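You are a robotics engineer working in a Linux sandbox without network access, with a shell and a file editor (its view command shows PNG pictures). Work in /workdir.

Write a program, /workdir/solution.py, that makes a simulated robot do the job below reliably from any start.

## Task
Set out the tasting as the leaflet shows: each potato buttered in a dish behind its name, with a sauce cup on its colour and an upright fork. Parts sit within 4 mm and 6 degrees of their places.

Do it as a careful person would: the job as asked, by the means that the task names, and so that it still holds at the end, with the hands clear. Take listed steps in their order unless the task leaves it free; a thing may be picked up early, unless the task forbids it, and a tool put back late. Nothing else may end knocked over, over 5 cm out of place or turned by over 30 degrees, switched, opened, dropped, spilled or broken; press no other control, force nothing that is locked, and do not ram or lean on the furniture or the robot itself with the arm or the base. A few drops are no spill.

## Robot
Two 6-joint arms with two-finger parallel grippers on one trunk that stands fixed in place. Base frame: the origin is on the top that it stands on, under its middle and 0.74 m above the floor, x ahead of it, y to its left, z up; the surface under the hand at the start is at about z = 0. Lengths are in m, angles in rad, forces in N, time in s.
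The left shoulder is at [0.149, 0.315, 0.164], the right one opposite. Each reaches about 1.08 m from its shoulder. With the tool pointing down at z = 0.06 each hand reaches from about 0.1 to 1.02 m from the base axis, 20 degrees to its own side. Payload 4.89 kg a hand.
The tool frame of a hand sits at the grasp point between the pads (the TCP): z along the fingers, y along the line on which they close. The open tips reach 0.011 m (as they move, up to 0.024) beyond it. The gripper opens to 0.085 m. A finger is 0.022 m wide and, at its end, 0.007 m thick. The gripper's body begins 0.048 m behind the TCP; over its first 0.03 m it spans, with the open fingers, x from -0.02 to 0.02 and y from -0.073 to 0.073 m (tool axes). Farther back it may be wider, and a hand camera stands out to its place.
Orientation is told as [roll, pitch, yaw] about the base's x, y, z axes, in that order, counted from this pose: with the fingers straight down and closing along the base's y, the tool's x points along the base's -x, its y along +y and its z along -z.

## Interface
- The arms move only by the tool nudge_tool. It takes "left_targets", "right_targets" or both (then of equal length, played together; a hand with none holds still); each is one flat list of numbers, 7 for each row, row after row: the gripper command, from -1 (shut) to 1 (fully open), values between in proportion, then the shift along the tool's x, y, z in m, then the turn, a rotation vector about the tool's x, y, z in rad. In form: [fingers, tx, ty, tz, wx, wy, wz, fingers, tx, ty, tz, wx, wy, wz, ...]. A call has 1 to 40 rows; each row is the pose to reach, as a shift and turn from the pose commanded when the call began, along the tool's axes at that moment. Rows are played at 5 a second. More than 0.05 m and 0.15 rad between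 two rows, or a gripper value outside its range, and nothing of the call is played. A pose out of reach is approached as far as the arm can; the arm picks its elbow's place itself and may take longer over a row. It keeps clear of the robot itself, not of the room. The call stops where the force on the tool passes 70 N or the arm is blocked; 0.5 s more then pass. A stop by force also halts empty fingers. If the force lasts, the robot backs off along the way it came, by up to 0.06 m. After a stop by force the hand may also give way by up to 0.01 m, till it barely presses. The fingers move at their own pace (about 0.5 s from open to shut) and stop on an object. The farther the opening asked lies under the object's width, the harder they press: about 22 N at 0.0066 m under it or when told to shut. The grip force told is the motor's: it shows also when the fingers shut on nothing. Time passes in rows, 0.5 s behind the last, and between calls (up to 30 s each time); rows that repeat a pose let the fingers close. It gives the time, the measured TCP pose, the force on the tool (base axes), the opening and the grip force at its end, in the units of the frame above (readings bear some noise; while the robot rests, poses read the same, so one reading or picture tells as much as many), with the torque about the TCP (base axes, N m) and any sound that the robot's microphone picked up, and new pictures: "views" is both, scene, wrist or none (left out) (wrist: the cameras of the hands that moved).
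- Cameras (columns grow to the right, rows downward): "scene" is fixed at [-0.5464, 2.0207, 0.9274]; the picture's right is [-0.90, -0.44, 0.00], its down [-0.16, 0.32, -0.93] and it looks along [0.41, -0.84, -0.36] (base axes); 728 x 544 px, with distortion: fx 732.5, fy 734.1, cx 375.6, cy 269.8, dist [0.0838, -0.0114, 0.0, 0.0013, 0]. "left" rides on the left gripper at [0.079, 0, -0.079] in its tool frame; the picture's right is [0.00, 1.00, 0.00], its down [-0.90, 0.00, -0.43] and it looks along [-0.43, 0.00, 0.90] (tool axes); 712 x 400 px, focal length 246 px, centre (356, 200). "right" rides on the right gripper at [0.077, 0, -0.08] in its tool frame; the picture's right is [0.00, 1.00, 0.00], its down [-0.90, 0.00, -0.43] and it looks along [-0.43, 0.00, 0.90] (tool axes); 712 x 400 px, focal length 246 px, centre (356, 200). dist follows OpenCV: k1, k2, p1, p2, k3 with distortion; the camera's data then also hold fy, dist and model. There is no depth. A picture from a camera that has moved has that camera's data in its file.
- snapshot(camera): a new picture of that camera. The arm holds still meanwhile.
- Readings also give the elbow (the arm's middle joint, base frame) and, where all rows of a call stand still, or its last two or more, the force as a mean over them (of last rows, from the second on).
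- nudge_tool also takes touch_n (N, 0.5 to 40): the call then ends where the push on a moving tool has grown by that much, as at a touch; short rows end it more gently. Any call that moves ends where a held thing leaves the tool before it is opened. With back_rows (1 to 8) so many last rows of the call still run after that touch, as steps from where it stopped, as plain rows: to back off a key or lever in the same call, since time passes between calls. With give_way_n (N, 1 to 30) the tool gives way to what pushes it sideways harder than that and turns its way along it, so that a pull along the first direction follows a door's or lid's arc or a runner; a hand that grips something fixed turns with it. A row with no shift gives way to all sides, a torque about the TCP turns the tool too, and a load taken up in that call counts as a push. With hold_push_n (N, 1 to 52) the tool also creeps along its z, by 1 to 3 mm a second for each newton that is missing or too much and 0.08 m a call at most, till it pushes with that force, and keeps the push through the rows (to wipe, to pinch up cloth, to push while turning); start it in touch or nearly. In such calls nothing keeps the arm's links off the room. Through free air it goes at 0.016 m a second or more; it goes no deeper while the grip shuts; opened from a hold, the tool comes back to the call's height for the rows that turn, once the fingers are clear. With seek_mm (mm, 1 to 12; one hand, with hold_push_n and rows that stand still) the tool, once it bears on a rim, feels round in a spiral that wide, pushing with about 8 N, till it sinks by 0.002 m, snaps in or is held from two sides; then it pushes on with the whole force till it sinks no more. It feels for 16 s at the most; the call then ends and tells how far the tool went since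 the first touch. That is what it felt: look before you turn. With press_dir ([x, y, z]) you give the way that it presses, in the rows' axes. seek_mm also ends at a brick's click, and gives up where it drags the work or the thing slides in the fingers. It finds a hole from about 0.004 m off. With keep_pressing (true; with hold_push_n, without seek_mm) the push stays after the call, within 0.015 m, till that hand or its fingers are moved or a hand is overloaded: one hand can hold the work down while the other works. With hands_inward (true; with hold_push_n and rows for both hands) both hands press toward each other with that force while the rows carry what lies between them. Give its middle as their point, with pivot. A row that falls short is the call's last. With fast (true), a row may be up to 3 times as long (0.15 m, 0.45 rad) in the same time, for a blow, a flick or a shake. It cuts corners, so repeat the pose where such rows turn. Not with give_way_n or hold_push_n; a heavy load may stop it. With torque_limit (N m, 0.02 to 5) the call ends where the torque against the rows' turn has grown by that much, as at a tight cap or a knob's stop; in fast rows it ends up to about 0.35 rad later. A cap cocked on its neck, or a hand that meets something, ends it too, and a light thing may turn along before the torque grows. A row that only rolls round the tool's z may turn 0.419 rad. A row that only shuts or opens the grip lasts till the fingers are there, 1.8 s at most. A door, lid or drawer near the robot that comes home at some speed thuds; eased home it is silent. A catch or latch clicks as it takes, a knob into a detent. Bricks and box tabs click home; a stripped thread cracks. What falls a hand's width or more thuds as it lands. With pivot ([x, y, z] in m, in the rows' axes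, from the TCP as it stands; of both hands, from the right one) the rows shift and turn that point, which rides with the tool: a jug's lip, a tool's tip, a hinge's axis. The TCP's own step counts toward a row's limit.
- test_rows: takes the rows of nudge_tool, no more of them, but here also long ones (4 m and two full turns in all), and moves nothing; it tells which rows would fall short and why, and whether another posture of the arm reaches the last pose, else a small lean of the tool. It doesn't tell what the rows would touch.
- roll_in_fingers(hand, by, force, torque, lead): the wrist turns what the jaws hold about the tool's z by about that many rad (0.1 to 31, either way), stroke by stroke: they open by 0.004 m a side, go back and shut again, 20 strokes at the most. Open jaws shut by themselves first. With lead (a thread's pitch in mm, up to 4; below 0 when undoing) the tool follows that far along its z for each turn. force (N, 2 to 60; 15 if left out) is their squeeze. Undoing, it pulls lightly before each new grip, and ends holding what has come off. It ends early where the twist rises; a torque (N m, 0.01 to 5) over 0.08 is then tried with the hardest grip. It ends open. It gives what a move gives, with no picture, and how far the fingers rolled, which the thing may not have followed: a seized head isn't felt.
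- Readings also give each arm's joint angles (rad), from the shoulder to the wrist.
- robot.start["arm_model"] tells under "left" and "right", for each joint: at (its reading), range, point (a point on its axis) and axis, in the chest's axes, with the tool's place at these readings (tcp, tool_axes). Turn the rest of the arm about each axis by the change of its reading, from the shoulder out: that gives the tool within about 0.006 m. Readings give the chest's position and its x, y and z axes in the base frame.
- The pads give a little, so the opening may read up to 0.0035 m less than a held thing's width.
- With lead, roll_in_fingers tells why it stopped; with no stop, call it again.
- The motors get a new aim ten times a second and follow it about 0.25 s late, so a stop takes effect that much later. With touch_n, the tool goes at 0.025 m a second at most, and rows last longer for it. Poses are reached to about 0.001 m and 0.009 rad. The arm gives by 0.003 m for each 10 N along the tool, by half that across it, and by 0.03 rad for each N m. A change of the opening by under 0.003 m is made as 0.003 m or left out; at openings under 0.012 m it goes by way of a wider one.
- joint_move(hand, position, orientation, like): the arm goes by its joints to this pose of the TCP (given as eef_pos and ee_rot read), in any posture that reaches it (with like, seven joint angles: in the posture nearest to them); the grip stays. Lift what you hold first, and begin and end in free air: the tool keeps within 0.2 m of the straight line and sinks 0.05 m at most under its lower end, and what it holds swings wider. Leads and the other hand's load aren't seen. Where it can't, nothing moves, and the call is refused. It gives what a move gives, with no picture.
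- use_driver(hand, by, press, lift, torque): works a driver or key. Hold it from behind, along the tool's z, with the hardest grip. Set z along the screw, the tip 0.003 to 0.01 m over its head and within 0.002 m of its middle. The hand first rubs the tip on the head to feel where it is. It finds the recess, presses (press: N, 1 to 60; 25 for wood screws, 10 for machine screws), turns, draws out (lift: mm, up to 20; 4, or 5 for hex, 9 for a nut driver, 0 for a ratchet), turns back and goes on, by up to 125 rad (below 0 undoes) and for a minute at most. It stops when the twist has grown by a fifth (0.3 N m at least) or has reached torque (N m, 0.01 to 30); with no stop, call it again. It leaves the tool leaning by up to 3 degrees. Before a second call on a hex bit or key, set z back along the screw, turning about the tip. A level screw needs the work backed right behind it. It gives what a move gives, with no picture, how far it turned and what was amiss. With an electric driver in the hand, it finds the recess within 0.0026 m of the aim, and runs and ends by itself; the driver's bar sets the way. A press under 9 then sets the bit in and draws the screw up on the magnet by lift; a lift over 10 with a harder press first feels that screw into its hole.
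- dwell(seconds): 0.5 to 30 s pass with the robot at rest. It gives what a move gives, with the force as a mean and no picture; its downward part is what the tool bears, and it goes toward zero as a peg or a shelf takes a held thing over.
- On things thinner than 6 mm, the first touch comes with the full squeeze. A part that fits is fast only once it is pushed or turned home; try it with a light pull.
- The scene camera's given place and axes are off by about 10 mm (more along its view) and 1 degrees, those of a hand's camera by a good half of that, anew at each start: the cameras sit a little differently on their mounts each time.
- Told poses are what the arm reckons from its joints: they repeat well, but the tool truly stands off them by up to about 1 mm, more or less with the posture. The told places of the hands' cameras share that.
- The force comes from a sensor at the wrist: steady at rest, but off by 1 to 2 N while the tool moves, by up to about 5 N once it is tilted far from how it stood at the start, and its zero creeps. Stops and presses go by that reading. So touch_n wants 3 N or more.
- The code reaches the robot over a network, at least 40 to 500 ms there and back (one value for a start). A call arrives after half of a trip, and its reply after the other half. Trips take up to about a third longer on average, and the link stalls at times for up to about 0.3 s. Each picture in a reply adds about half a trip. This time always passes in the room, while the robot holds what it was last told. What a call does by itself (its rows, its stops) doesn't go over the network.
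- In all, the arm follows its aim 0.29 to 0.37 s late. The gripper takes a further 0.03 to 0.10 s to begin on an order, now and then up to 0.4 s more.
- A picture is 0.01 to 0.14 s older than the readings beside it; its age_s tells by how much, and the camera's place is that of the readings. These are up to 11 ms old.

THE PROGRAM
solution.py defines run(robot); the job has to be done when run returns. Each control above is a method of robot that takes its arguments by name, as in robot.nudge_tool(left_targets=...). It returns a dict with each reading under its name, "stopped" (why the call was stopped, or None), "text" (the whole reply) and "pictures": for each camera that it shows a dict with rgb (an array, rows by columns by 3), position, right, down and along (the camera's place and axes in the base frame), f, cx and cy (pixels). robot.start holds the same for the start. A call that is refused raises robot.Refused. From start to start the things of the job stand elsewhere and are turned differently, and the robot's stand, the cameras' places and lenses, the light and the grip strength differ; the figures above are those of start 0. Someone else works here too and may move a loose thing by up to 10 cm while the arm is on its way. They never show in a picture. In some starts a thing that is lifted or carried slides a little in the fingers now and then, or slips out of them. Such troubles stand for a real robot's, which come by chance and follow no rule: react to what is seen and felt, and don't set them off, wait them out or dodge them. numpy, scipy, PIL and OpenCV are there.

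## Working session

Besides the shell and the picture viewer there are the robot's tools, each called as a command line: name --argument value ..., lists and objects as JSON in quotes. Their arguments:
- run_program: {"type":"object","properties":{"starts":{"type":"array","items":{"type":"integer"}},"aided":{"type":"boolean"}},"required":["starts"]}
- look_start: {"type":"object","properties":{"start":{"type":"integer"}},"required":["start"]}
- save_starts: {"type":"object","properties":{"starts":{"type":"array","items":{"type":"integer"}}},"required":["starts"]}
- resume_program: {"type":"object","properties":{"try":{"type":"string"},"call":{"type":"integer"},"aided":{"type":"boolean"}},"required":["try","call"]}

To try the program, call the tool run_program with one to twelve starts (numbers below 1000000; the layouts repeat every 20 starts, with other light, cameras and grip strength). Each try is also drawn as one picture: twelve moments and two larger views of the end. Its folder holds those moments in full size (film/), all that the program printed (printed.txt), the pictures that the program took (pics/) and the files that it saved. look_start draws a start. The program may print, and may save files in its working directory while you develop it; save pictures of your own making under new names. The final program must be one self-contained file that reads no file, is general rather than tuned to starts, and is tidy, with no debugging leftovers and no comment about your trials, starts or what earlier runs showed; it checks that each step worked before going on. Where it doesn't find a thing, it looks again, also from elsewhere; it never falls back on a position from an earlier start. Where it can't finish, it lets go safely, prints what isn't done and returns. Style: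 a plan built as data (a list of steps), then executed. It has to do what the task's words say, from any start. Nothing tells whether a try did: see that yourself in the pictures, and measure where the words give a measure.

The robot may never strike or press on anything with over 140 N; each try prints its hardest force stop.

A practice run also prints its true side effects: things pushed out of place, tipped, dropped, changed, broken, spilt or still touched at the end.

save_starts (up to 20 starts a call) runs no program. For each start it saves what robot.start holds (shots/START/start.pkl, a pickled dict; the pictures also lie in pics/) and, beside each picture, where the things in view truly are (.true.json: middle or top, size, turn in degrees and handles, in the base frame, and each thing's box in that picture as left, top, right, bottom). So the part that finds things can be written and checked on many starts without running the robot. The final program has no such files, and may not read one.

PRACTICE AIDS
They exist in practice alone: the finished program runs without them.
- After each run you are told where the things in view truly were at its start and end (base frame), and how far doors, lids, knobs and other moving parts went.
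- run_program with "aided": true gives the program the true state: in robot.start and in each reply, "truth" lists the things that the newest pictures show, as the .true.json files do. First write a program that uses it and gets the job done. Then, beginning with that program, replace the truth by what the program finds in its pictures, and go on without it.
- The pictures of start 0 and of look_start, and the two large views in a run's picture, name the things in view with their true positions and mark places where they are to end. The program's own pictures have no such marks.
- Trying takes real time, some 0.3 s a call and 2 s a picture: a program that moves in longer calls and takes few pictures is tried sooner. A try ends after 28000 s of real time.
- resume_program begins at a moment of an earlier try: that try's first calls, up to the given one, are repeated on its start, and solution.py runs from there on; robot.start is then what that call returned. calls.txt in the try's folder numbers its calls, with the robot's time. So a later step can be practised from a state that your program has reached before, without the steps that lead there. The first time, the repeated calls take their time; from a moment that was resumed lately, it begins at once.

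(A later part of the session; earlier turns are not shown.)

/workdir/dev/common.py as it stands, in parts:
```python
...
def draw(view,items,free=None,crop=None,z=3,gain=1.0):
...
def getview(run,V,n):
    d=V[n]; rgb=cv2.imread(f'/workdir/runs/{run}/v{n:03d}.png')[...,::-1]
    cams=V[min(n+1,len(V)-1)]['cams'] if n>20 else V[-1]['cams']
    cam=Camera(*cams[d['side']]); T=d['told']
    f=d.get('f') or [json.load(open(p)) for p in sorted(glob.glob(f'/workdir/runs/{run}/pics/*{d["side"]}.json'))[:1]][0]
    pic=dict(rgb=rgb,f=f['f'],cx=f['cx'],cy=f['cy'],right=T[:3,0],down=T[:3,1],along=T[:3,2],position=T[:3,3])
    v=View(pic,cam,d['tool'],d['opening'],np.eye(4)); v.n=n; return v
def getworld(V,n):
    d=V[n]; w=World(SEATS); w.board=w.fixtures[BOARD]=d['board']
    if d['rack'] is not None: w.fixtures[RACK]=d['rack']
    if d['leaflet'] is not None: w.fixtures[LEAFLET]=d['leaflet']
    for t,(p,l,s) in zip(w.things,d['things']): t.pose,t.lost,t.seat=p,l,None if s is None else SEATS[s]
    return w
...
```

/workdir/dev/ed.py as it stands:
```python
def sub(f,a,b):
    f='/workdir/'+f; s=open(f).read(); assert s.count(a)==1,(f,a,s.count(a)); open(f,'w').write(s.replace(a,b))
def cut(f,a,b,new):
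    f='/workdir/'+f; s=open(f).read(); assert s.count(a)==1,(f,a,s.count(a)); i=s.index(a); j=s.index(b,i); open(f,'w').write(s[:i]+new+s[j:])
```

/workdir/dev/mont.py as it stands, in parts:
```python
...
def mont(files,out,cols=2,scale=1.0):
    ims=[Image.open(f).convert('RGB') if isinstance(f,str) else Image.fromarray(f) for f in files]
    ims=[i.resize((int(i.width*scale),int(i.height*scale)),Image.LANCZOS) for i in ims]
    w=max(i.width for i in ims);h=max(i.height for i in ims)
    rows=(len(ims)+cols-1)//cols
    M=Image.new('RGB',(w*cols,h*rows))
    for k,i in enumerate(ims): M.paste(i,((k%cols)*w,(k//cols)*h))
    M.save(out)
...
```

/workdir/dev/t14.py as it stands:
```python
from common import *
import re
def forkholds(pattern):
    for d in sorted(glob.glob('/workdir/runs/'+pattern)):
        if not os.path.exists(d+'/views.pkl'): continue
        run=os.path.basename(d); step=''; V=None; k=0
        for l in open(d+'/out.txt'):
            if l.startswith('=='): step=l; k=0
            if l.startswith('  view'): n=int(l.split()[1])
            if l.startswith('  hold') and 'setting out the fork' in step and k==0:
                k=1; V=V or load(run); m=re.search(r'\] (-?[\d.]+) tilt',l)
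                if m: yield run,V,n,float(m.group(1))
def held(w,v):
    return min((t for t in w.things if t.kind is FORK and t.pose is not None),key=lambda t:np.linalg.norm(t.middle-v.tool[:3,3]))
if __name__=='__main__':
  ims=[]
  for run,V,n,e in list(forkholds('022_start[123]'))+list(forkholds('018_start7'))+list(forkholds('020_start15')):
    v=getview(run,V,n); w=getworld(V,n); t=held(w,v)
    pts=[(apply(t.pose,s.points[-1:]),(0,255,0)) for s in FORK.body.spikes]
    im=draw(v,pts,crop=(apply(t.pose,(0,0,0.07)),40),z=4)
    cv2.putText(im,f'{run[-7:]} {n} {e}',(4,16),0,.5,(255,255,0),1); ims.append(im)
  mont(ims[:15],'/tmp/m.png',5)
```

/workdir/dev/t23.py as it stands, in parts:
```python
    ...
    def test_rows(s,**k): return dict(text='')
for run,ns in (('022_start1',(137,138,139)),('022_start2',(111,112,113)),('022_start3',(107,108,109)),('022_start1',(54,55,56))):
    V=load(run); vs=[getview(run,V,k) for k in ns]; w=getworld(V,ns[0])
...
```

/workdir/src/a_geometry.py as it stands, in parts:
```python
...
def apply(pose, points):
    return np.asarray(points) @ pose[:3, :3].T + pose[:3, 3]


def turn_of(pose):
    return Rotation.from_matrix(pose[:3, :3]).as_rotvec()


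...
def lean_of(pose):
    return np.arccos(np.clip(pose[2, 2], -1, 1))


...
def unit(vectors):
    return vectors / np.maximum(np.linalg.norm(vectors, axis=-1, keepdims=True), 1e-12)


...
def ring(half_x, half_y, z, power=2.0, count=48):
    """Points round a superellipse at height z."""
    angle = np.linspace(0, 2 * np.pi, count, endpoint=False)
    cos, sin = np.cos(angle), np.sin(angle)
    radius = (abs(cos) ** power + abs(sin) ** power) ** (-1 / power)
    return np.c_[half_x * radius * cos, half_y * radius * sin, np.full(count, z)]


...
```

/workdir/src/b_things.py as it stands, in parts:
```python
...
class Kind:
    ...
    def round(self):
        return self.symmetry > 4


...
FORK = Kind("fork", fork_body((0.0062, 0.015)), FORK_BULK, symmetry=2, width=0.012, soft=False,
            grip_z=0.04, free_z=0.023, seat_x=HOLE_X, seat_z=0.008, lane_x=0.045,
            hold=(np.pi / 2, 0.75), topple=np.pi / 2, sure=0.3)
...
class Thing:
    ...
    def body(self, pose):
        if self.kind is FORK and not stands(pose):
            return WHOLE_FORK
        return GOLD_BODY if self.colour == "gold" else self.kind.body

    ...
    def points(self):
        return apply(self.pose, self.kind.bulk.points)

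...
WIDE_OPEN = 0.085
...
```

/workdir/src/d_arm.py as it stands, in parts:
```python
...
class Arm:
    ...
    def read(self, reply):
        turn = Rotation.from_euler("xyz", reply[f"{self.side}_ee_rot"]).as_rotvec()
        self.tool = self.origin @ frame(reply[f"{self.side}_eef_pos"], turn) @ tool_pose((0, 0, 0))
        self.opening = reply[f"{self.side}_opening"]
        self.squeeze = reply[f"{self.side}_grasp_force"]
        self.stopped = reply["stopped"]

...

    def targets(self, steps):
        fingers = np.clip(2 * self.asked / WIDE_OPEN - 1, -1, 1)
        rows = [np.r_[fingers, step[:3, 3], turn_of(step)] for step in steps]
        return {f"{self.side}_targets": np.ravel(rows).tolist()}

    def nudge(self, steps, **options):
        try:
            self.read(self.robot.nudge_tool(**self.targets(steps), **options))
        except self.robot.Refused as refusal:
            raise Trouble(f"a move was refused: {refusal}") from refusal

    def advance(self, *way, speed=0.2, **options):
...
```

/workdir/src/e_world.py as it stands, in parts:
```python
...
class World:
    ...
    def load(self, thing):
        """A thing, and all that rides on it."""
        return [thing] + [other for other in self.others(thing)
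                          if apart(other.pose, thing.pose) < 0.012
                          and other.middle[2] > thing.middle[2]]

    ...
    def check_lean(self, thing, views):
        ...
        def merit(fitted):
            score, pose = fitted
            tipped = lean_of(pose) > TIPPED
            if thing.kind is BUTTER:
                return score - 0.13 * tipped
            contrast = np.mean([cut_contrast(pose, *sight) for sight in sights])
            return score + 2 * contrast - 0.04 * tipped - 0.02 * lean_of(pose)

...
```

run_program --starts '[106,107,108,109,110,111,112,113]'

```text
start 106: the program ran to its end; ended at 861 s after 446 calls; force stops 0; side effects: none; picture: runs/025_start106/film.png
truly, at the start (base frame, m): tasting board middle [0.356, 0.014, 0.012], turned -93.0 degrees; oval dish middle [0.284, 0.335, 0.013], turned -92.0 degrees; baked russet potato middle [0.423, -0.26, 0.021], turned 2.0 degrees; butter cube middle [0.268, -0.417, 0.013], turned -89.0 degrees; orange sauce cup middle [0.327, 0.503, 0.021], turned -94.0 degrees; tasting fork middle [0.211, -0.246, 0.055], turned -92.0 degrees; oval dish middle [0.29, 0.425, 0.013], turned -97.0 degrees; baked red potato middle [0.311, -0.256, 0.021], turned -5.0 degrees; butter cube middle [0.324, -0.419, 0.013], turned -96.0 degrees; white sauce cup middle [0.471, 0.493, 0.021], turned -94.0 degrees; tasting fork middle [0.209, -0.29, 0.055], turned -92.0 degrees; oval dish middle [0.419, 0.326, 0.013], turned -95.0 degrees; baked gold potato middle [0.42, -0.342, 0.021], turned 0.0 degrees; butter cube middle [0.38, -0.421, 0.013], turned -91.0 degrees; green sauce cup middle [0.256, 0.508, 0.021], turned -94.0 degrees; tasting fork middle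 [0.208, -0.334, 0.055], turned -92.0 degrees
truly, at the end (base frame, m): tasting board middle [0.356, 0.014, 0.012], turned -93.0 degrees; oval dish middle [0.38, -0.029, 0.029], turned -93.0 degrees; baked russet potato middle [0.387, 0.139, 0.042], turned -2.0 degrees; butter cube middle [0.379, -0.029, 0.062], turned -92.0 degrees; orange sauce cup middle [0.301, 0.143, 0.033], turned -97.0 degrees; tasting fork middle [0.448, -0.116, 0.055], turned -90.0 degrees; oval dish middle [0.388, 0.139, 0.029], turned -92.0 degrees; baked red potato middle [0.383, 0.055, 0.042], turned -2.0 degrees; butter cube middle [0.387, 0.138, 0.062], turned -93.0 degrees; white sauce cup middle [0.299, 0.06, 0.033], turned -96.0 degrees; tasting fork middle [0.451, -0.033, 0.055], turned -92.0 degrees; oval dish middle [0.376, -0.112, 0.029], turned -93.0 degrees; baked gold potato middle [0.38, -0.029, 0.042], turned -3.0 degrees; butter cube middle [0.383, 0.054, 0.062], turned -93.0 degrees; green sauce cup middle [0.294, -0.024, 0.033], turned -97.0 degrees; tasting fork middle [0.455, 0.052, 0.055], turned -93.0 degrees
The tasting is set out.

start 107: the program ran to its end; ended at 987 s after 457 calls; force stops 0; side effects: none; picture: runs/025_start107/film.png
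truly, at the start (base frame, m): tasting board middle [0.326, 0.023, 0.012], turned -91.0 degrees; oval dish middle [0.263, 0.282, 0.013], turned -88.0 degrees; baked russet potato middle [0.408, -0.23, 0.021], turned 8.0 degrees; butter cube middle [0.27, -0.403, 0.013], turned -83.0 degrees; orange sauce cup middle [0.295, 0.452, 0.021], turned -90.0 degrees; tasting fork middle [0.196, -0.238, 0.055], turned -86.0 degrees; oval dish middle [0.263, 0.372, 0.013], turned -93.0 degrees; baked red potato middle [0.296, -0.237, 0.021], turned 1.0 degrees; butter cube middle [0.326, -0.399, 0.013], turned -90.0 degrees; white sauce cup middle [0.439, 0.452, 0.021], turned -90.0 degrees; tasting fork middle [0.198, -0.282, 0.055], turned -86.0 degrees; oval dish middle [0.399, 0.282, 0.013], turned -91.0 degrees; baked gold potato middle [0.413, -0.312, 0.021], turned 6.0 degrees; butter cube middle [0.381, -0.395, 0.013], turned -85.0 degrees; green sauce cup middle [0.223, 0.452, 0.021], turned -90.0 degrees; oval dish middle [0.399, 0.372, 0.013], turned -88.0 degrees
truly, at the end (base frame, m): tasting board middle [0.326, 0.023, 0.012], turned -91.0 degrees; oval dish middle [0.35, -0.105, 0.029], turned -90.0 degrees; baked russet potato middle [0.352, 0.147, 0.042], turned 1.0 degrees; butter cube middle [0.35, -0.105, 0.062], turned -91.0 degrees; orange sauce cup middle [0.268, 0.149, 0.033], turned -90.0 degrees; tasting fork middle [0.421, -0.105, 0.055], turned -91.0 degrees; oval dish middle [0.352, 0.064, 0.029], turned -89.0 degrees; baked red potato middle [0.351, 0.064, 0.042], turned 0.0 degrees; butter cube middle [0.352, 0.148, 0.062], turned -91.0 degrees; white sauce cup middle [0.266, 0.065, 0.033], turned -91.0 degrees; tasting fork middle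 [0.423, -0.021, 0.055], turned -91.0 degrees; oval dish middle [0.351, -0.02, 0.029], turned -91.0 degrees; baked gold potato middle [0.351, -0.019, 0.042], turned -1.0 degrees; butter cube middle [0.351, 0.063, 0.062], turned -91.0 degrees; green sauce cup middle [0.266, -0.019, 0.033], turned -92.0 degrees; tasting fork middle [0.423, 0.063, 0.055], turned -91.0 degrees
The tasting is set out.

start 108: the program ran to its end; ended at 985 s after 545 calls; force stops 0; side effects: none; picture: runs/025_start108/film.png
truly, at the start (base frame, m): tasting board middle [0.327, 0.012, 0.012], turned -89.0 degrees; oval dish middle [0.283, 0.328, 0.013], turned -90.0 degrees; baked russet potato middle [0.432, -0.271, 0.021], turned 4.0 degrees; butter cube middle [0.283, -0.434, 0.013], turned -87.0 degrees; orange sauce cup middle [0.322, 0.497, 0.021], turned -92.0 degrees; tasting fork middle [0.22, -0.264, 0.055], turned -90.0 degrees; oval dish middle [0.287, 0.418, 0.013], turned -95.0 degrees; baked red potato middle [0.32, -0.271, 0.021], turned -3.0 degrees; butter cube middle [0.339, -0.434, 0.013], turned -94.0 degrees; white sauce cup middle [0.466, 0.491, 0.021], turned -92.0 degrees; tasting fork middle [0.22, -0.308, 0.055], turned -90.0 degrees; oval dish middle [0.419, 0.323, 0.013], turned -93.0 degrees; baked gold potato middle [0.433, -0.353, 0.021], turned 2.0 degrees; butter cube middle [0.395, -0.434, 0.013], turned -89.0 degrees; green sauce cup middle [0.251, 0.5, 0.021], turned -92.0 degrees; tasting fork middle [0.22, -0.352, 0.055], turned -90.0 degrees
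truly, at the end (base frame, m): tasting board middle [0.327, 0.012, 0.012], turned -89.0 degrees; oval dish middle [0.356, -0.114, 0.029], turned -89.0 degrees; baked russet potato middle [0.349, 0.139, 0.042], turned 1.0 degrees; orange sauce cup middle [0.264, 0.136, 0.033], turned -92.0 degrees; tasting fork middle [0.426, -0.112, 0.055], turned -89.0 degrees; oval dish middle [0.352, 0.054, 0.029], turned -89.0 degrees; baked red potato middle [0.351, 0.055, 0.042], turned 2.0 degrees; butter cube middle [0.349, 0.14, 0.062], turned -89.0 degrees; white sauce cup middle [0.266, 0.053, 0.033], turned -91.0 degrees; tasting fork middle [0.424, -0.028, 0.055], turned -89.0 degrees; oval dish middle [0.352, -0.03, 0.029], turned -89.0 degrees; baked gold potato middle [0.352, -0.029, 0.042], turned -2.0 degrees; butter cube middle [0.352, -0.029, 0.062], turned -89.0 degrees; green sauce cup middle [0.267, -0.032, 0.033], turned -95.0 degrees; tasting fork middle [0.423, 0.056, 0.055], turned -88.0 degrees; oval dish middle [0.349, 0.139, 0.029], turned -89.0 degrees
setting out the potato at PURPLE: the purple potato slipped out of the fingers
The tasting is set out.

start 109: the program ran to its end; ended at 1137 s after 1532 calls; force stops 0; side effects: none; picture: runs/025_start109/film.png
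truly, at the start (base frame, m): tasting board middle [0.346, -0.024, 0.012], turned -87.0 degrees; oval dish middle [0.256, 0.279, 0.013], turned -94.0 degrees; baked russet potato middle [0.414, -0.311, 0.021], turned 4.0 degrees; butter cube middle [0.265, -0.474, 0.013], turned -87.0 degrees; orange sauce cup middle [0.306, 0.444, 0.021], turned -96.0 degrees; tasting fork middle [0.202, -0.305, 0.055], turned -90.0 degrees; oval dish middle [0.266, 0.368, 0.013], turned -99.0 degrees; baked red potato middle [0.302, -0.311, 0.021], turned -3.0 degrees; butter cube middle [0.321, -0.474, 0.013], turned -94.0 degrees; white sauce cup middle [0.449, 0.429, 0.021], turned -96.0 degrees; tasting fork middle [0.202, -0.349, 0.055], turned -90.0 degrees; oval dish middle [0.391, 0.264, 0.013], turned -97.0 degrees; baked gold potato middle [0.415, -0.392, 0.021], turned 2.0 degrees; butter cube middle [0.377, -0.473, 0.013], turned -89.0 degrees; green sauce cup middle [0.235, 0.452, 0.021], turned -96.0 degrees; tasting fork middle [0.202, -0.393, 0.055], turned -90.0 degrees
truly, at the end (base frame, m): tasting board middle [0.346, -0.024, 0.012], turned -87.0 degrees; oval dish middle [0.373, -0.064, 0.029], turned -88.0 degrees; baked russet potato middle [0.365, 0.103, 0.042], turned 3.0 degrees; butter cube middle [0.373, -0.065, 0.062], turned -87.0 degrees; orange sauce cup middle [0.281, 0.1, 0.033], turned -92.0 degrees; tasting fork middle [0.449, -0.145, 0.055], turned -79.0 degrees; oval dish middle [0.365, 0.103, 0.029], turned -87.0 degrees; baked red potato middle [0.368, 0.02, 0.042], turned 4.0 degrees; butter cube middle [0.365, 0.103, 0.062], turned -87.0 degrees; white sauce cup middle [0.284, 0.016, 0.033], turned -93.0 degrees; tasting fork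 middle [0.444, -0.061, 0.055], turned -88.0 degrees; oval dish middle [0.376, -0.148, 0.029], turned -87.0 degrees; baked gold potato middle [0.373, -0.064, 0.042], turned 2.0 degrees; butter cube middle [0.367, 0.018, 0.062], turned -87.0 degrees; green sauce cup middle [0.288, -0.069, 0.033], turned -92.0 degrees; tasting fork middle [0.44, 0.023, 0.055], turned 92.0 degrees
setting out the dish at RED: the white dish is not between the fingers
setting out the potato at PURPLE: the purple potato is not seen where it was put
setting out the fork at RUSSET: the right arm finds no way
setting out the fork at RUSSET: the right arm finds no way
setting out the fork at RUSSET: the right arm finds no way
setting out the fork at RUSSET: the right arm finds no way
setting out the fork at RUSSET: the right arm finds no way
setting out the fork at RUSSET: the right arm finds no way
putting right the fork at RUSSET: the right arm finds no way
putting right the fork at RUSSET: the right arm finds no way
putting right the fork at RUSSET: the right arm finds no way
putting right the fork at RUSSET: the right arm finds no way
putting right the fork at RUSSET: the right arm finds no way
putting right the fork at RUSSET: the right arm finds no way
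clearing the hands: the right arm finds no way
clearing the hands: the right arm finds no way
clearing the hands: the right arm finds no way
clearing the hands: the right arm finds no way
clearing the hands: the right arm finds no way
clearing the hands: the right arm finds no way
Not done: the fork at RUSSET; clearing the hands

start 110: the program ran to its end; ended at 1017 s after 476 calls; force stops 0; side effects: none; picture: runs/025_start110/film.png
truly, at the start (base frame, m): tasting board middle [0.334, 0.018, 0.012], turned -90.0 degrees; oval dish middle [0.271, 0.326, 0.013], turned -94.0 degrees; baked russet potato middle [0.415, -0.269, 0.021], turned -4.0 degrees; butter cube middle [0.245, -0.41, 0.013], turned -95.0 degrees; orange sauce cup middle [0.321, 0.492, 0.021], turned -96.0 degrees; tasting fork middle [0.206, -0.234, 0.055], turned -98.0 degrees; oval dish middle [0.28, 0.416, 0.013], turned -99.0 degrees; baked red potato middle [0.304, -0.254, 0.021], turned -11.0 degrees; butter cube middle [0.301, -0.418, 0.013], turned -102.0 degrees; white sauce cup middle [0.464, 0.477, 0.021], turned -96.0 degrees; tasting fork middle [0.2, -0.278, 0.055], turned -98.0 degrees; oval dish middle [0.406, 0.312, 0.013], turned -97.0 degrees; baked gold potato middle [0.404, -0.35, 0.021], turned -6.0 degrees; butter cube middle [0.356, -0.425, 0.013], turned -97.0 degrees; green sauce cup middle [0.249, 0.5, 0.021], turned -96.0 degrees; tasting fork middle [0.194, -0.321, 0.055], turned -98.0 degrees
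truly, at the end (base frame, m): tasting board middle [0.334, 0.018, 0.012], turned -90.0 degrees; oval dish middle [0.359, -0.023, 0.029], turned -90.0 degrees; baked russet potato middle [0.36, 0.144, 0.042], turned 0.0 degrees; orange sauce cup middle [0.276, 0.146, 0.033], turned -96.0 degrees; tasting fork middle [0.43, -0.108, 0.055], turned -90.0 degrees; oval dish middle [0.36, 0.145, 0.029], turned -91.0 degrees; baked red potato middle [0.36, 0.06, 0.042], turned -1.0 degrees; butter cube middle [0.36, 0.144, 0.062], turned -90.0 degrees; white sauce cup middle [0.275, 0.061, 0.033], turned -97.0 degrees; tasting fork middle [0.43, -0.024, 0.055], turned -90.0 degrees; oval dish middle [0.358, -0.107, 0.029], turned -90.0 degrees; baked gold potato middle [0.359, -0.023, 0.042], turned 0.0 degrees; butter cube middle [0.359, -0.024, 0.062], turned -90.0 degrees; green sauce cup middle [0.273, -0.023, 0.033], turned -97.0 degrees; tasting fork middle [0.431, 0.059, 0.055], turned -91.0 degrees; oval dish middle [0.36, 0.061, 0.029], turned -90.0 degrees
setting out the dish at GOLD: the white dish is not where it was
The tasting is set out.

start 111: the program ran to its end; ended at 808 s after 461 calls; force stops 0; side effects: none; picture: runs/025_start111/film.png
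truly, at the start (base frame, m): tasting board middle [0.322, 0.018, 0.012], turned -87.0 degrees; oval dish middle [0.256, 0.309, 0.013], turned -89.0 degrees; baked russet potato middle [0.42, -0.256, 0.021], turned 3.0 degrees; orange sauce cup middle [0.292, 0.478, 0.021], turned -91.0 degrees; oval dish middle [0.258, 0.399, 0.013], turned -94.0 degrees; white sauce cup middle [0.436, 0.475, 0.021], turned -91.0 degrees; tasting fork middle [0.207, -0.29, 0.055], turned -91.0 degrees; oval dish middle [0.392, 0.306, 0.013], turned -92.0 degrees; baked gold potato middle [0.419, -0.338, 0.021], turned 1.0 degrees; green sauce cup middle [0.22, 0.48, 0.021], turned -91.0 degrees; tasting fork middle [0.206, -0.334, 0.055], turned -91.0 degrees; oval dish middle [0.394, 0.396, 0.013], turned -89.0 degrees; pink sauce cup middle [0.364, 0.476, 0.021], turned -91.0 degrees; tasting fork middle [0.206, -0.378, 0.055], turned -91.0 degrees; tasting leaflet middle [0.599, 0.02, 0.133], turned -90.0 degrees; potato pan middle [0.324, -0.334, 0.007], turned -91.0 degrees
truly, at the end (base frame, m): tasting board middle [0.322, 0.018, 0.012], turned -87.0 degrees; oval dish middle [0.349, -0.023, 0.029], turned -87.0 degrees; baked russet potato middle [0.34, 0.144, 0.042], turned 4.0 degrees; orange sauce cup middle [0.256, 0.141, 0.033], turned -87.0 degrees; tasting fork middle [0.427, -0.103, 0.055], turned -86.0 degrees; oval dish middle [0.342, 0.145, 0.029], turned -87.0 degrees; baked red potato middle [0.345, 0.062, 0.042], turned 4.0 degrees; butter cube middle [0.341, 0.144, 0.062], turned -87.0 degrees; white sauce cup middle [0.261, 0.056, 0.033], turned -88.0 degrees; tasting fork middle [0.421, -0.019, 0.055], turned -87.0 degrees; oval dish middle [0.354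, -0.106, 0.029], turned -86.0 degrees; baked gold potato middle [0.35, -0.023, 0.042], turned 3.0 degrees; butter cube middle [0.349, -0.023, 0.062], turned -87.0 degrees; green sauce cup middle [0.264, -0.027, 0.033], turned -86.0 degrees; oval dish middle [0.346, 0.061, 0.029], turned -87.0 degrees; baked purple potato middle [0.355, -0.107, 0.042], turned 2.0 degrees
setting out the dish at PURPLE: the white dish is not between the fingers
The tasting is set out.

start 112: the program ran to its end; ended at 828 s after 453 calls; force stops 0; side effects: none; picture: runs/025_start112/film.png
truly, at the start (base frame, m): tasting board middle [0.32, 0.029, 0.012], turned -91.0 degrees; oval dish middle [0.263, 0.282, 0.013], turned -88.0 degrees; baked russet potato middle [0.413, -0.284, 0.021], turned 3.0 degrees; butter cube middle [0.261, -0.444, 0.013], turned -88.0 degrees; orange sauce cup middle [0.295, 0.452, 0.021], turned -90.0 degrees; oval dish middle [0.263, 0.372, 0.013], turned -93.0 degrees; baked red potato middle [0.301, -0.282, 0.021], turned -4.0 degrees; butter cube middle [0.317, -0.445, 0.013], turned -95.0 degrees; white sauce cup middle [0.439, 0.452, 0.021], turned -90.0 degrees; oval dish middle [0.399, 0.282, 0.013], turned -91.0 degrees; baked gold potato middle [0.412, -0.366, 0.021], turned 1.0 degrees; butter cube middle [0.373, -0.446, 0.013], turned -90.0 degrees; green sauce cup middle [0.223, 0.452, 0.021], turned -90.0 degrees; oval dish middle [0.399, 0.372, 0.013], turned -88.0 degrees; baked purple potato middle [0.299, -0.364, 0.021], turned -6.0 degrees; butter cube middle [0.429, -0.447, 0.013], turned -86.0 degrees
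truly, at the end (base frame, m): tasting board middle [0.32, 0.029, 0.012], turned -91.0 degrees; oval dish middle [0.343, -0.097, 0.029], turned -91.0 degrees; baked russet potato middle [0.347, 0.154, 0.042], turned -1.0 degrees; orange sauce cup middle [0.262, 0.156, 0.033], turned -92.0 degrees; tasting fork middle [0.414, -0.099, 0.055], turned -91.0 degrees; oval dish middle [0.345, 0.07, 0.029], turned -90.0 degrees; baked red potato middle [0.345, 0.071, 0.042], turned -1.0 degrees; butter cube middle [0.347, 0.154, 0.062], turned -91.0 degrees; white sauce cup middle [0.261, 0.072, 0.033], turned -91.0 degrees; tasting fork middle [0.415, -0.015, 0.055], turned -91.0 degrees; oval dish middle [0.344, -0.014, 0.029], turned -91.0 degrees; baked gold potato middle [0.345, -0.013, 0.042], turned -2.0 degrees; butter cube middle [0.344, -0.014, 0.062], turned -91.0 degrees; green sauce cup middle [0.259, -0.012, 0.033], turned -90.0 degrees; tasting fork middle [0.417, 0.069, 0.055], turned -91.0 degrees; oval dish middle [0.347, 0.155, 0.029], turned -91.0 degrees
The tasting is set out.

start 113: the program ran to its end; ended at 844 s after 465 calls; force stops 0; side effects: none; picture: runs/025_start113/film.png
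truly, at the start (base frame, m): tasting board middle [0.357, 0.025, 0.012], turned -92.0 degrees; oval dish middle [0.275, 0.312, 0.013], turned -86.0 degrees; baked russet potato middle [0.41, -0.243, 0.021], turned 2.0 degrees; butter cube middle [0.257, -0.402, 0.013], turned -89.0 degrees; orange sauce cup middle [0.302, 0.483, 0.021], turned -88.0 degrees; tasting fork middle [0.198, -0.231, 0.055], turned -92.0 degrees; oval dish middle [0.272, 0.402, 0.013], turned -91.0 degrees; baked red potato middle [0.298, -0.24, 0.021], turned -5.0 degrees; butter cube middle [0.312, -0.403, 0.013], turned -96.0 degrees; white sauce cup middle [0.446, 0.487, 0.021], turned -88.0 degrees; tasting fork middle [0.197, -0.275, 0.055], turned -92.0 degrees; oval dish middle [0.411, 0.316, 0.013], turned -89.0 degrees; baked gold potato middle [0.408, -0.325, 0.021], turned 0.0 degrees; butter cube middle [0.368, -0.405, 0.013], turned -91.0 degrees; green sauce cup middle [0.23, 0.481, 0.021], turned -88.0 degrees; tasting fork middle [0.196, -0.319, 0.055], turned -92.0 degrees
truly, at the end (base frame, m): tasting board middle [0.357, 0.025, 0.012], turned -92.0 degrees; oval dish middle [0.38, -0.017, 0.029], turned -92.0 degrees; baked russet potato middle [0.387, 0.15, 0.042], turned -2.0 degrees; butter cube middle [0.375, -0.102, 0.062], turned -92.0 degrees; orange sauce cup middle [0.302, 0.154, 0.033], turned -90.0 degrees; tasting fork middle [0.448, -0.105, 0.055], turned -94.0 degrees; oval dish middle [0.387, 0.151, 0.029], turned -93.0 degrees; baked red potato middle [0.384, 0.066, 0.042], turned -3.0 degrees; butter cube middle [0.387, 0.15, 0.062], turned -92.0 degrees; white sauce cup middle [0.299, 0.07, 0.033], turned -91.0 degrees; tasting fork middle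 [0.452, -0.021, 0.055], turned -92.0 degrees; oval dish middle [0.376, -0.102, 0.029], turned -93.0 degrees; baked gold potato middle [0.379, -0.018, 0.042], turned -4.0 degrees; butter cube middle [0.384, 0.067, 0.062], turned -92.0 degrees; green sauce cup middle [0.295, -0.014, 0.033], turned -91.0 degrees; tasting fork middle [0.455, 0.063, 0.055], turned -92.0 degrees
setting out the potato at RUSSET: the russet potato is not where it was
The tasting is set out.
```

```bash
cd /workdir; awk '/== setting out the fork at PURPLE/,/== checking/' runs/025_start109/out.txt | grep -v "^   test" | cut -c1-170 | head -75;  awk '/== setting out the fork at RED/,/== checking/' runs/025_start109/out.txt | grep "^   test" | head -4; awk '/== setting out the potato at PURPLE/,/not seen/' runs/025_start109/out.txt | cut -c1-170 | tail -16
```

```text
== setting out the fork at PURPLE
   #396 t681.0 l n22 [361.9 680.1 279.9] [0.002, 0.0, -0.002] ask 85.0 op 85.1/0.1 F[0.1, 0.1, 0.2] 
  grasp right cost 0.00 tilt 0.75 side 90 goal 0 w 0.0120 open 0.0280 0.4s
   #400 t686.9 r n20 [ 202.1 -296.9  146.5] [-0.002, 0.75, 1.576] ask 28.0 op 28.0/0.0 F[0.4, -0.1, 0.3] 
  view 91
  track the brown fork ok [0.45, 0.45] moved [-0.2  1.4  0. ]  
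  track the brown fork ok [0.61, 0.61] moved [-0.1  1.1  0. ]  
  track the brown fork ok [0.67, 0.39] moved [-0.3 -0.7  0. ]  
   #402 t694.1 r n30 [ 201.9 -295.5   56.8] [-0.002, 0.749, 1.576] ask 28.0 op 28.0/0.1 F[0.6, -0.2, 0.2] 
  view 92
  track the brown fork ok [0.36, 0.34] moved [0.7 1.1 0. ]  
   #404 t695.7 r n2 [ 202.9 -295.1   55.5] [-0.002, 0.749, 1.567] ask 28.0 op 28.0/0.0 F[0.4, -0.2, 0.0] 
   #405 t696.9 r n1 [ 202.9 -295.1   55.4] [-0.002, 0.749, 1.567] ask 15.0 op 15.2/0.0 F[0.3, -0.1, 0.1] 
   #406 t698.0 r n1 [ 202.9 -295.1   55.4] [-0.002, 0.749, 1.567] ask 6.0 op 12.0/29.9 F[0.5, 0.0, 0.1] 
   #407 t700.6 r n8 [ 203.3 -294.4   97. ] [0.009, 0.752, 1.585] ask 6.0 op 12.0/30.2 F[0.5, -0.2, -0.6] 
   #408 t706.0 r n23 [ 448.5 -138.    83. ] [-0.007, 0.747, 1.612] ask 6.0 op 12.0/29.8 F[0.5, -0.2, -0.1] 
  view 93
  spin -0.0 
   #410 t707.6 r n3 [ 447.9 -137.2   83. ] [0.005, 0.752, 1.621] ask 6.0 op 12.0/30.0 F[0.3, -0.1, -0.1] 
   #411 t712.1 r n28 [ 448.1 -136.2   69. ] [0.005, 0.747, 1.621] ask 6.0 op 12.0/30.7 F[0.2, 2.7, -1.8] stopped in row 19 (right hand): the force on the tool changed by 
   #412 t713.6 r n4 [ 447.4 -136.5   82.9] [0.0, 0.759, 1.607] ask 6.0 op 12.0/30.8 F[0.8, -0.4, -1.0] 
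   #413 t720.0 r n28 [ 448.2 -135.3   56.9] [-0.005, 0.749, 1.613] ask 6.0 op 12.0/30.1 F[0.3, -0.5, -0.3] 
   #414 t721.6 r n1 [ 448.2 -135.3   56.9] [-0.006, 0.749, 1.621] ask 18.0 op 17.6/0.1 F[0.2, -0.1, -0.1] 
   #415 t723.8 r n7 [ 448.1 -135.1  146.9] [-0.005, 0.747, 1.623] ask 18.0 op 17.6/0.0 F[0.6, -0.1, -0.9] 
  view 94
  track the brown fork ok [0.42, 0.43] moved [1.7 0.9 0. ] SEAT 2.0mm 0.0deg 
== setting out the fork at GOLD
  grasp right cost 0.00 tilt 0.75 side 90 goal 0 w 0.0120 open 0.0280 0.3s
   #420 t728.4 r n12 [ 202.  -339.4  146.3] [0.002, 0.752, 1.573] ask 28.0 op 27.5/0.1 F[0.7, 0.2, -0.5] 
  view 95
  track the brown fork ok [0.72, 0.72] moved [ 0.3 -0.3  0. ]  
  track the brown fork ok [0.72, 0.71] moved [-0.6  0.3  0. ]  
  track the brown fork ok [0.59, 0.59] moved [0.1 2.2 0. ]  
   #422 t735.6 r n30 [ 202.7 -340.4   57.2] [0.002, 0.752, 1.573] ask 28.0 op 27.5/0.0 F[0.5, -0.1, 0.2] 
  view 96
  track the brown fork ok [0.62, 0.62] moved [-0.2  0.   0. ]  
   #424 t737.2 r n2 [ 203.2 -341.5   56.2] [-0.002, 0.744, 1.58] ask 28.0 op 27.5/0.1 F[0.3, -0.1, -0.2] 
   #425 t738.4 r n1 [ 203.2 -341.5   56.1] [-0.002, 0.744, 1.578] ask 15.0 op 14.7/0.1 F[0.4, 0.0, -0.1] 
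   #426 t740.2 r n1 [ 203.3 -341.5   56.2] [-0.002, 0.744, 1.578] ask 6.0 op 12.0/23.9 F[0.4, -0.2, 0.1] 
   #427 t742.8 r n8 [ 201.6 -340.    96.2] [0.002, 0.751, 1.574] ask 6.0 op 12.0/23.5 F[0.5, 0.0, -1.2] 
   #428 t749.1 r n27 [444.  -53.9  83.5] [-0.009, 0.752, 1.611] ask 6.0 op 12.0/23.6 F[0.6, -0.2, -0.1] 
  view 97
  spin 0.0 
   #430 t750.8 r n3 [444.1 -54.   82.8] [0.007, 0.747, 1.621] ask 6.0 op 12.0/23.0 F[0.6, -0.3, -0.2] 
   #431 t756.9 r n27 [443.9 -53.4  57.3] [-0.004, 0.752, 1.614] ask 6.0 op 12.0/23.7 F[0.8, -0.1, 0.0] 
   #432 t758.1 r n1 [443.9 -53.4  57.3] [-0.004, 0.752, 1.614] ask 18.0 op 17.6/0.1 F[0.7, 0.1, -0.1] 
   #433 t760.3 r n7 [444.3 -54.2 147.1] [-0.004, 0.752, 1.614] ask 18.0 op 17.6/0.0 F[-0.1, -0.1, -1.0] 
  view 98
  track the brown fork ok [0.49, 0.49] moved [0.2 0.6 0. ] SEAT 0.6mm 0.0deg 
== setting out the fork at RED
  grasp right cost 1.10 tilt 0.75 side -0 goal 180 w 0.0120 open 0.0280 0.9s
   #438 t766.2 r n16 [ 211.1 -391.3  145.9] [0.002, 0.752, 0.007] ask 28.0 op 27.5/0.0 F[-0.5, -0.7, 0.8] 
  view 99
  track the brown fork ok [0.54, 0.53] moved [ 0.7 -0.8  0. ]  
   #440 t773.2 r n29 [ 210.8 -392.5   56.8] [0.002, 0.754, 0.007] ask 28.0 op 27.5/0.1 F[-0.9, -0.9, 1.5] 
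  view 100
  track the brown fork ok [0.47, 0.34] moved [ 0.6 -0.8  0. ]  
   #442 t774.8 r n2 [ 211.4 -393.4   56.8] [-0.005, 0.742, 0.004] ask 28.0 op 27.5/0.1 F[-1.0, -0.8, 1.2] 
   #443 t776.1 r n1 [ 211.3 -393.3   56.8] [-0.005, 0.742, 0.004] ask 15.0 op 14.7/0.1 F[-0.8, -1.0, 1.2] 
   #444 t777.9 r n1 [ 211.4 -393.3   56.8] [-0.005, 0.742, 0.004] ask 6.0 op 12.0/23.2 F[-1.0, -0.8, 1.3] 
   #445 t780.5 r n8 [ 211.9 -393.3   96.3] [0.005, 0.755, 0.003] ask 6.0 op 12.0/23.5 F[-0.5, -1.0, 0.3] 
   #446 t789.3 r n40 [381.3  19.6 136.1] [0.005, 0.749, -3.091] ask 6.0 op 12.0/23.3 F[0.3, -0.5, -0.7] 
   #447 t791.5 r n7 [432.3  21.9  82.6] [-0.009, 0.754, -3.102] ask 6.0 op 12.0/23.5 F[0.2, -0.3, -0.2] 
  view 101
  spin 0.0 
   #449 t793.2 r n3 [433.2  22.   83.2] [0.007, 0.749, -3.091] ask 6.0 op 12.0/23.7 F[0.2, -0.2, -0.6] 
   #450 t797.2 r n28 [431.7  22.   70.4] [0.007, 0.749, -3.091] ask 6.0 op 12.0/23.0 F[0.6, 0.0, -0.2] stopped in row 17 (right hand): the force on the tool changed by as
   #451 t798.7 r n3 [431.3  21.7  82.8] [-0.004, 0.745, -3.098] ask 6.0 op 12.0/23.2 F[0.2, 0.0, -1.0] 
   #452 t804.9 r n27 [430.9  22.   57.3] [-0.007, 0.755, -3.1] ask 6.0 op 12.0/23.0 F[2.1, -0.6, -0.1] 
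   #453 t806.0 r n1 [430.9  22.1  57.1] [0.002, 0.757, -3.093] ask 18.0 op 17.6/0.0 F[0.2, 0.0, 0.0] 
   #454 t808.2 r n7 [430.7  22.  147.7] [0.002, 0.757, -3.093] ask 18.0 op 17.6/0.1 F[0.4, 0.1, -0.8] 
  view 102
  track the brown fork ok [0.51, 0.51] moved [-0.2 -0.3  0. ] SEAT 0.3mm 0.0deg 
== setting out the fork at RUSSET
!! setting out the fork at RUSSET: the right arm finds no way
   test right hand would fall short: row 4, 5 (row 4: the arm would meet the robot's body; short by 0.157 m and 2.443 rad; no clear posture reaches 
   test right hand would fall short: row 6, 7 (row 6: the arm would meet the robot's body; short by 0.127 m and 2.618 rad; no clear posture reaches 
   test right hand would fall short: row 6, 7, 8, 9 (row 6: joint 6 at its end (1 is at the shoulder); short by 0.001 m and 1.449 rad; no clear post
   test right hand would fall short: row 4, 5 (row 4: the arm would meet the robot's body; short by 0.165 m and 2.653 rad; no clear posture reaches 
   #212 t359.3 r n1 [ 303.7 -392.9   40.8] [0.002, 0.157, -0.07] ask 44.5 op 44.5/0.1 F[0.0, -0.4, 0.9] 
   #213 t360.2 r n1 [ 303.7 -392.9   40.9] [0.002, 0.157, -0.07] ask 42.4 op 44.5/0.0 F[-0.1, -0.6, 0.8] 
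   #214 t361.2 r n1 [ 303.7 -392.9   40.9] [0.002, 0.157, -0.07] ask 41.9 op 42.4/3.1 F[-0.3, -0.7, 1.3] 
   #215 t364.0 r n9 [ 303.2 -392.6   85.6] [0.0, 0.154, -0.077] ask 41.9 op 42.4/2.2 F[0.0, -0.7, -1.1] 
   #216 t369.0 r n21 [ 379.7 -149.4   88. ] [0.002, 0.148, 0.042] ask 41.9 op 42.4/2.3 F[-0.3, -0.6, -0.4] 
  view 51
  hold unmoved 0.71 [0.71, 0.78, 0.77, 0.58, 0.72, 0.78, 0.76, 0.65, 0.37, 0.39] slid [ 0.  0. -0.] [0.  0.  0.1] 
  boardfit n 104 0.96 [ 0.  -0.1]
   #218 t370.7 r n3 [ 379.  -148.    76.1] [-0.005, 0.147, 0.047] ask 41.9 op 42.4/2.7 F[0.0, -0.5, -0.2] 
   #219 t374.5 r n15 [ 379.3 -149.1   62.4] [0.002, 0.149, 0.042] ask 41.9 op 42.4/2.9 F[0.1, -0.4, -0.1] 
   #220 t375.7 r n1 [ 379.3 -149.1   62.4] [0.002, 0.149, 0.042] ask 49.4 op 49.9/0.0 F[0.0, -0.5, 0.6] 
   #221 t377.5 r n5 [ 379.  -149.   122.8] [0.002, 0.149, 0.042] ask 49.4 op 49.9/0.1 F[-0.1, -0.3, -0.4] 
  view 52
  LEAN the purple potato [ 379.  -150.4   32.9] yaw 0.9 lean 26.2 
  track the purple potato ok [0.77, 0.77, 0.63, 0.69, 0.79, 0.79, 0.77, 0.8, 0.8, 0.73, 0.66, 0.62, 0.77, 0.72, 0.7, 0.75, 0.8, 0.74, 0.78, 0.74, 0.72, 0.72, 0.7, 0.82] m
!! setting out the potato at PURPLE: the purple potato is not seen where it was put
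```

```bash
cd /workdir && python - <<'E'
exec(open('dev/ed.py').read())
sub('src/e_world.py','- 0.04 * tipped - 0.02 * lean_of(pose)','- 0.13 * tipped / len(views) - 0.02 * lean_of(pose)')
cut('src/d_arm.py','    def targets','    def nudge','''    def targets(self, steps):
        """Rows for these steps; a turn that passes a half turn is counted on."""
        fingers = np.clip(2 * self.asked / WIDE_OPEN - 1, -1, 1)
        rows, last = [], np.zeros(3)
        for step in steps:
            turn = turn_of(step)
            last = turn + 2 * np.pi * unit(turn) * np.round((last - turn) @ unit(turn) / 2 / np.pi)
            rows += [fingers, *step[:3, 3], *last]
        return {f"{self.side}_targets": [float(value) for value in rows]}

''')
E
cd dev; cat > t32.py <<'E'
from t14 import *
ims=[]
for run,ns in (('025_start109',(91,92,93,94,97)),('020_start15',(141,142,143,144)),('022_start2',(107,)),('018_start7',(86,87)),('025_start106',(85,86,87))):
  V=load(run)
  for n in ns:
    v=getview(run,V,n); w=getworld(V,n); t=held(w,v)
    pts=[(apply(t.pose,s.points[-1:]),(0,255,0)) for s in FORK.body.spikes]+[(apply(t.pose,ring(.0055,.0055,.05,count=16)),(0,255,0))]
    im=draw(v,pts,crop=(apply(t.pose,(0,0,0.07)),38),z=4,gain=1.3)
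    cv2.putText(im,f'{run[-7:]} {n}',(4,16),0,.5,(255,255,0),1); ims.append(im)
mont(ims,'/tmp/m.png',5)
E
python t32.py
```

```text
(no output)
```

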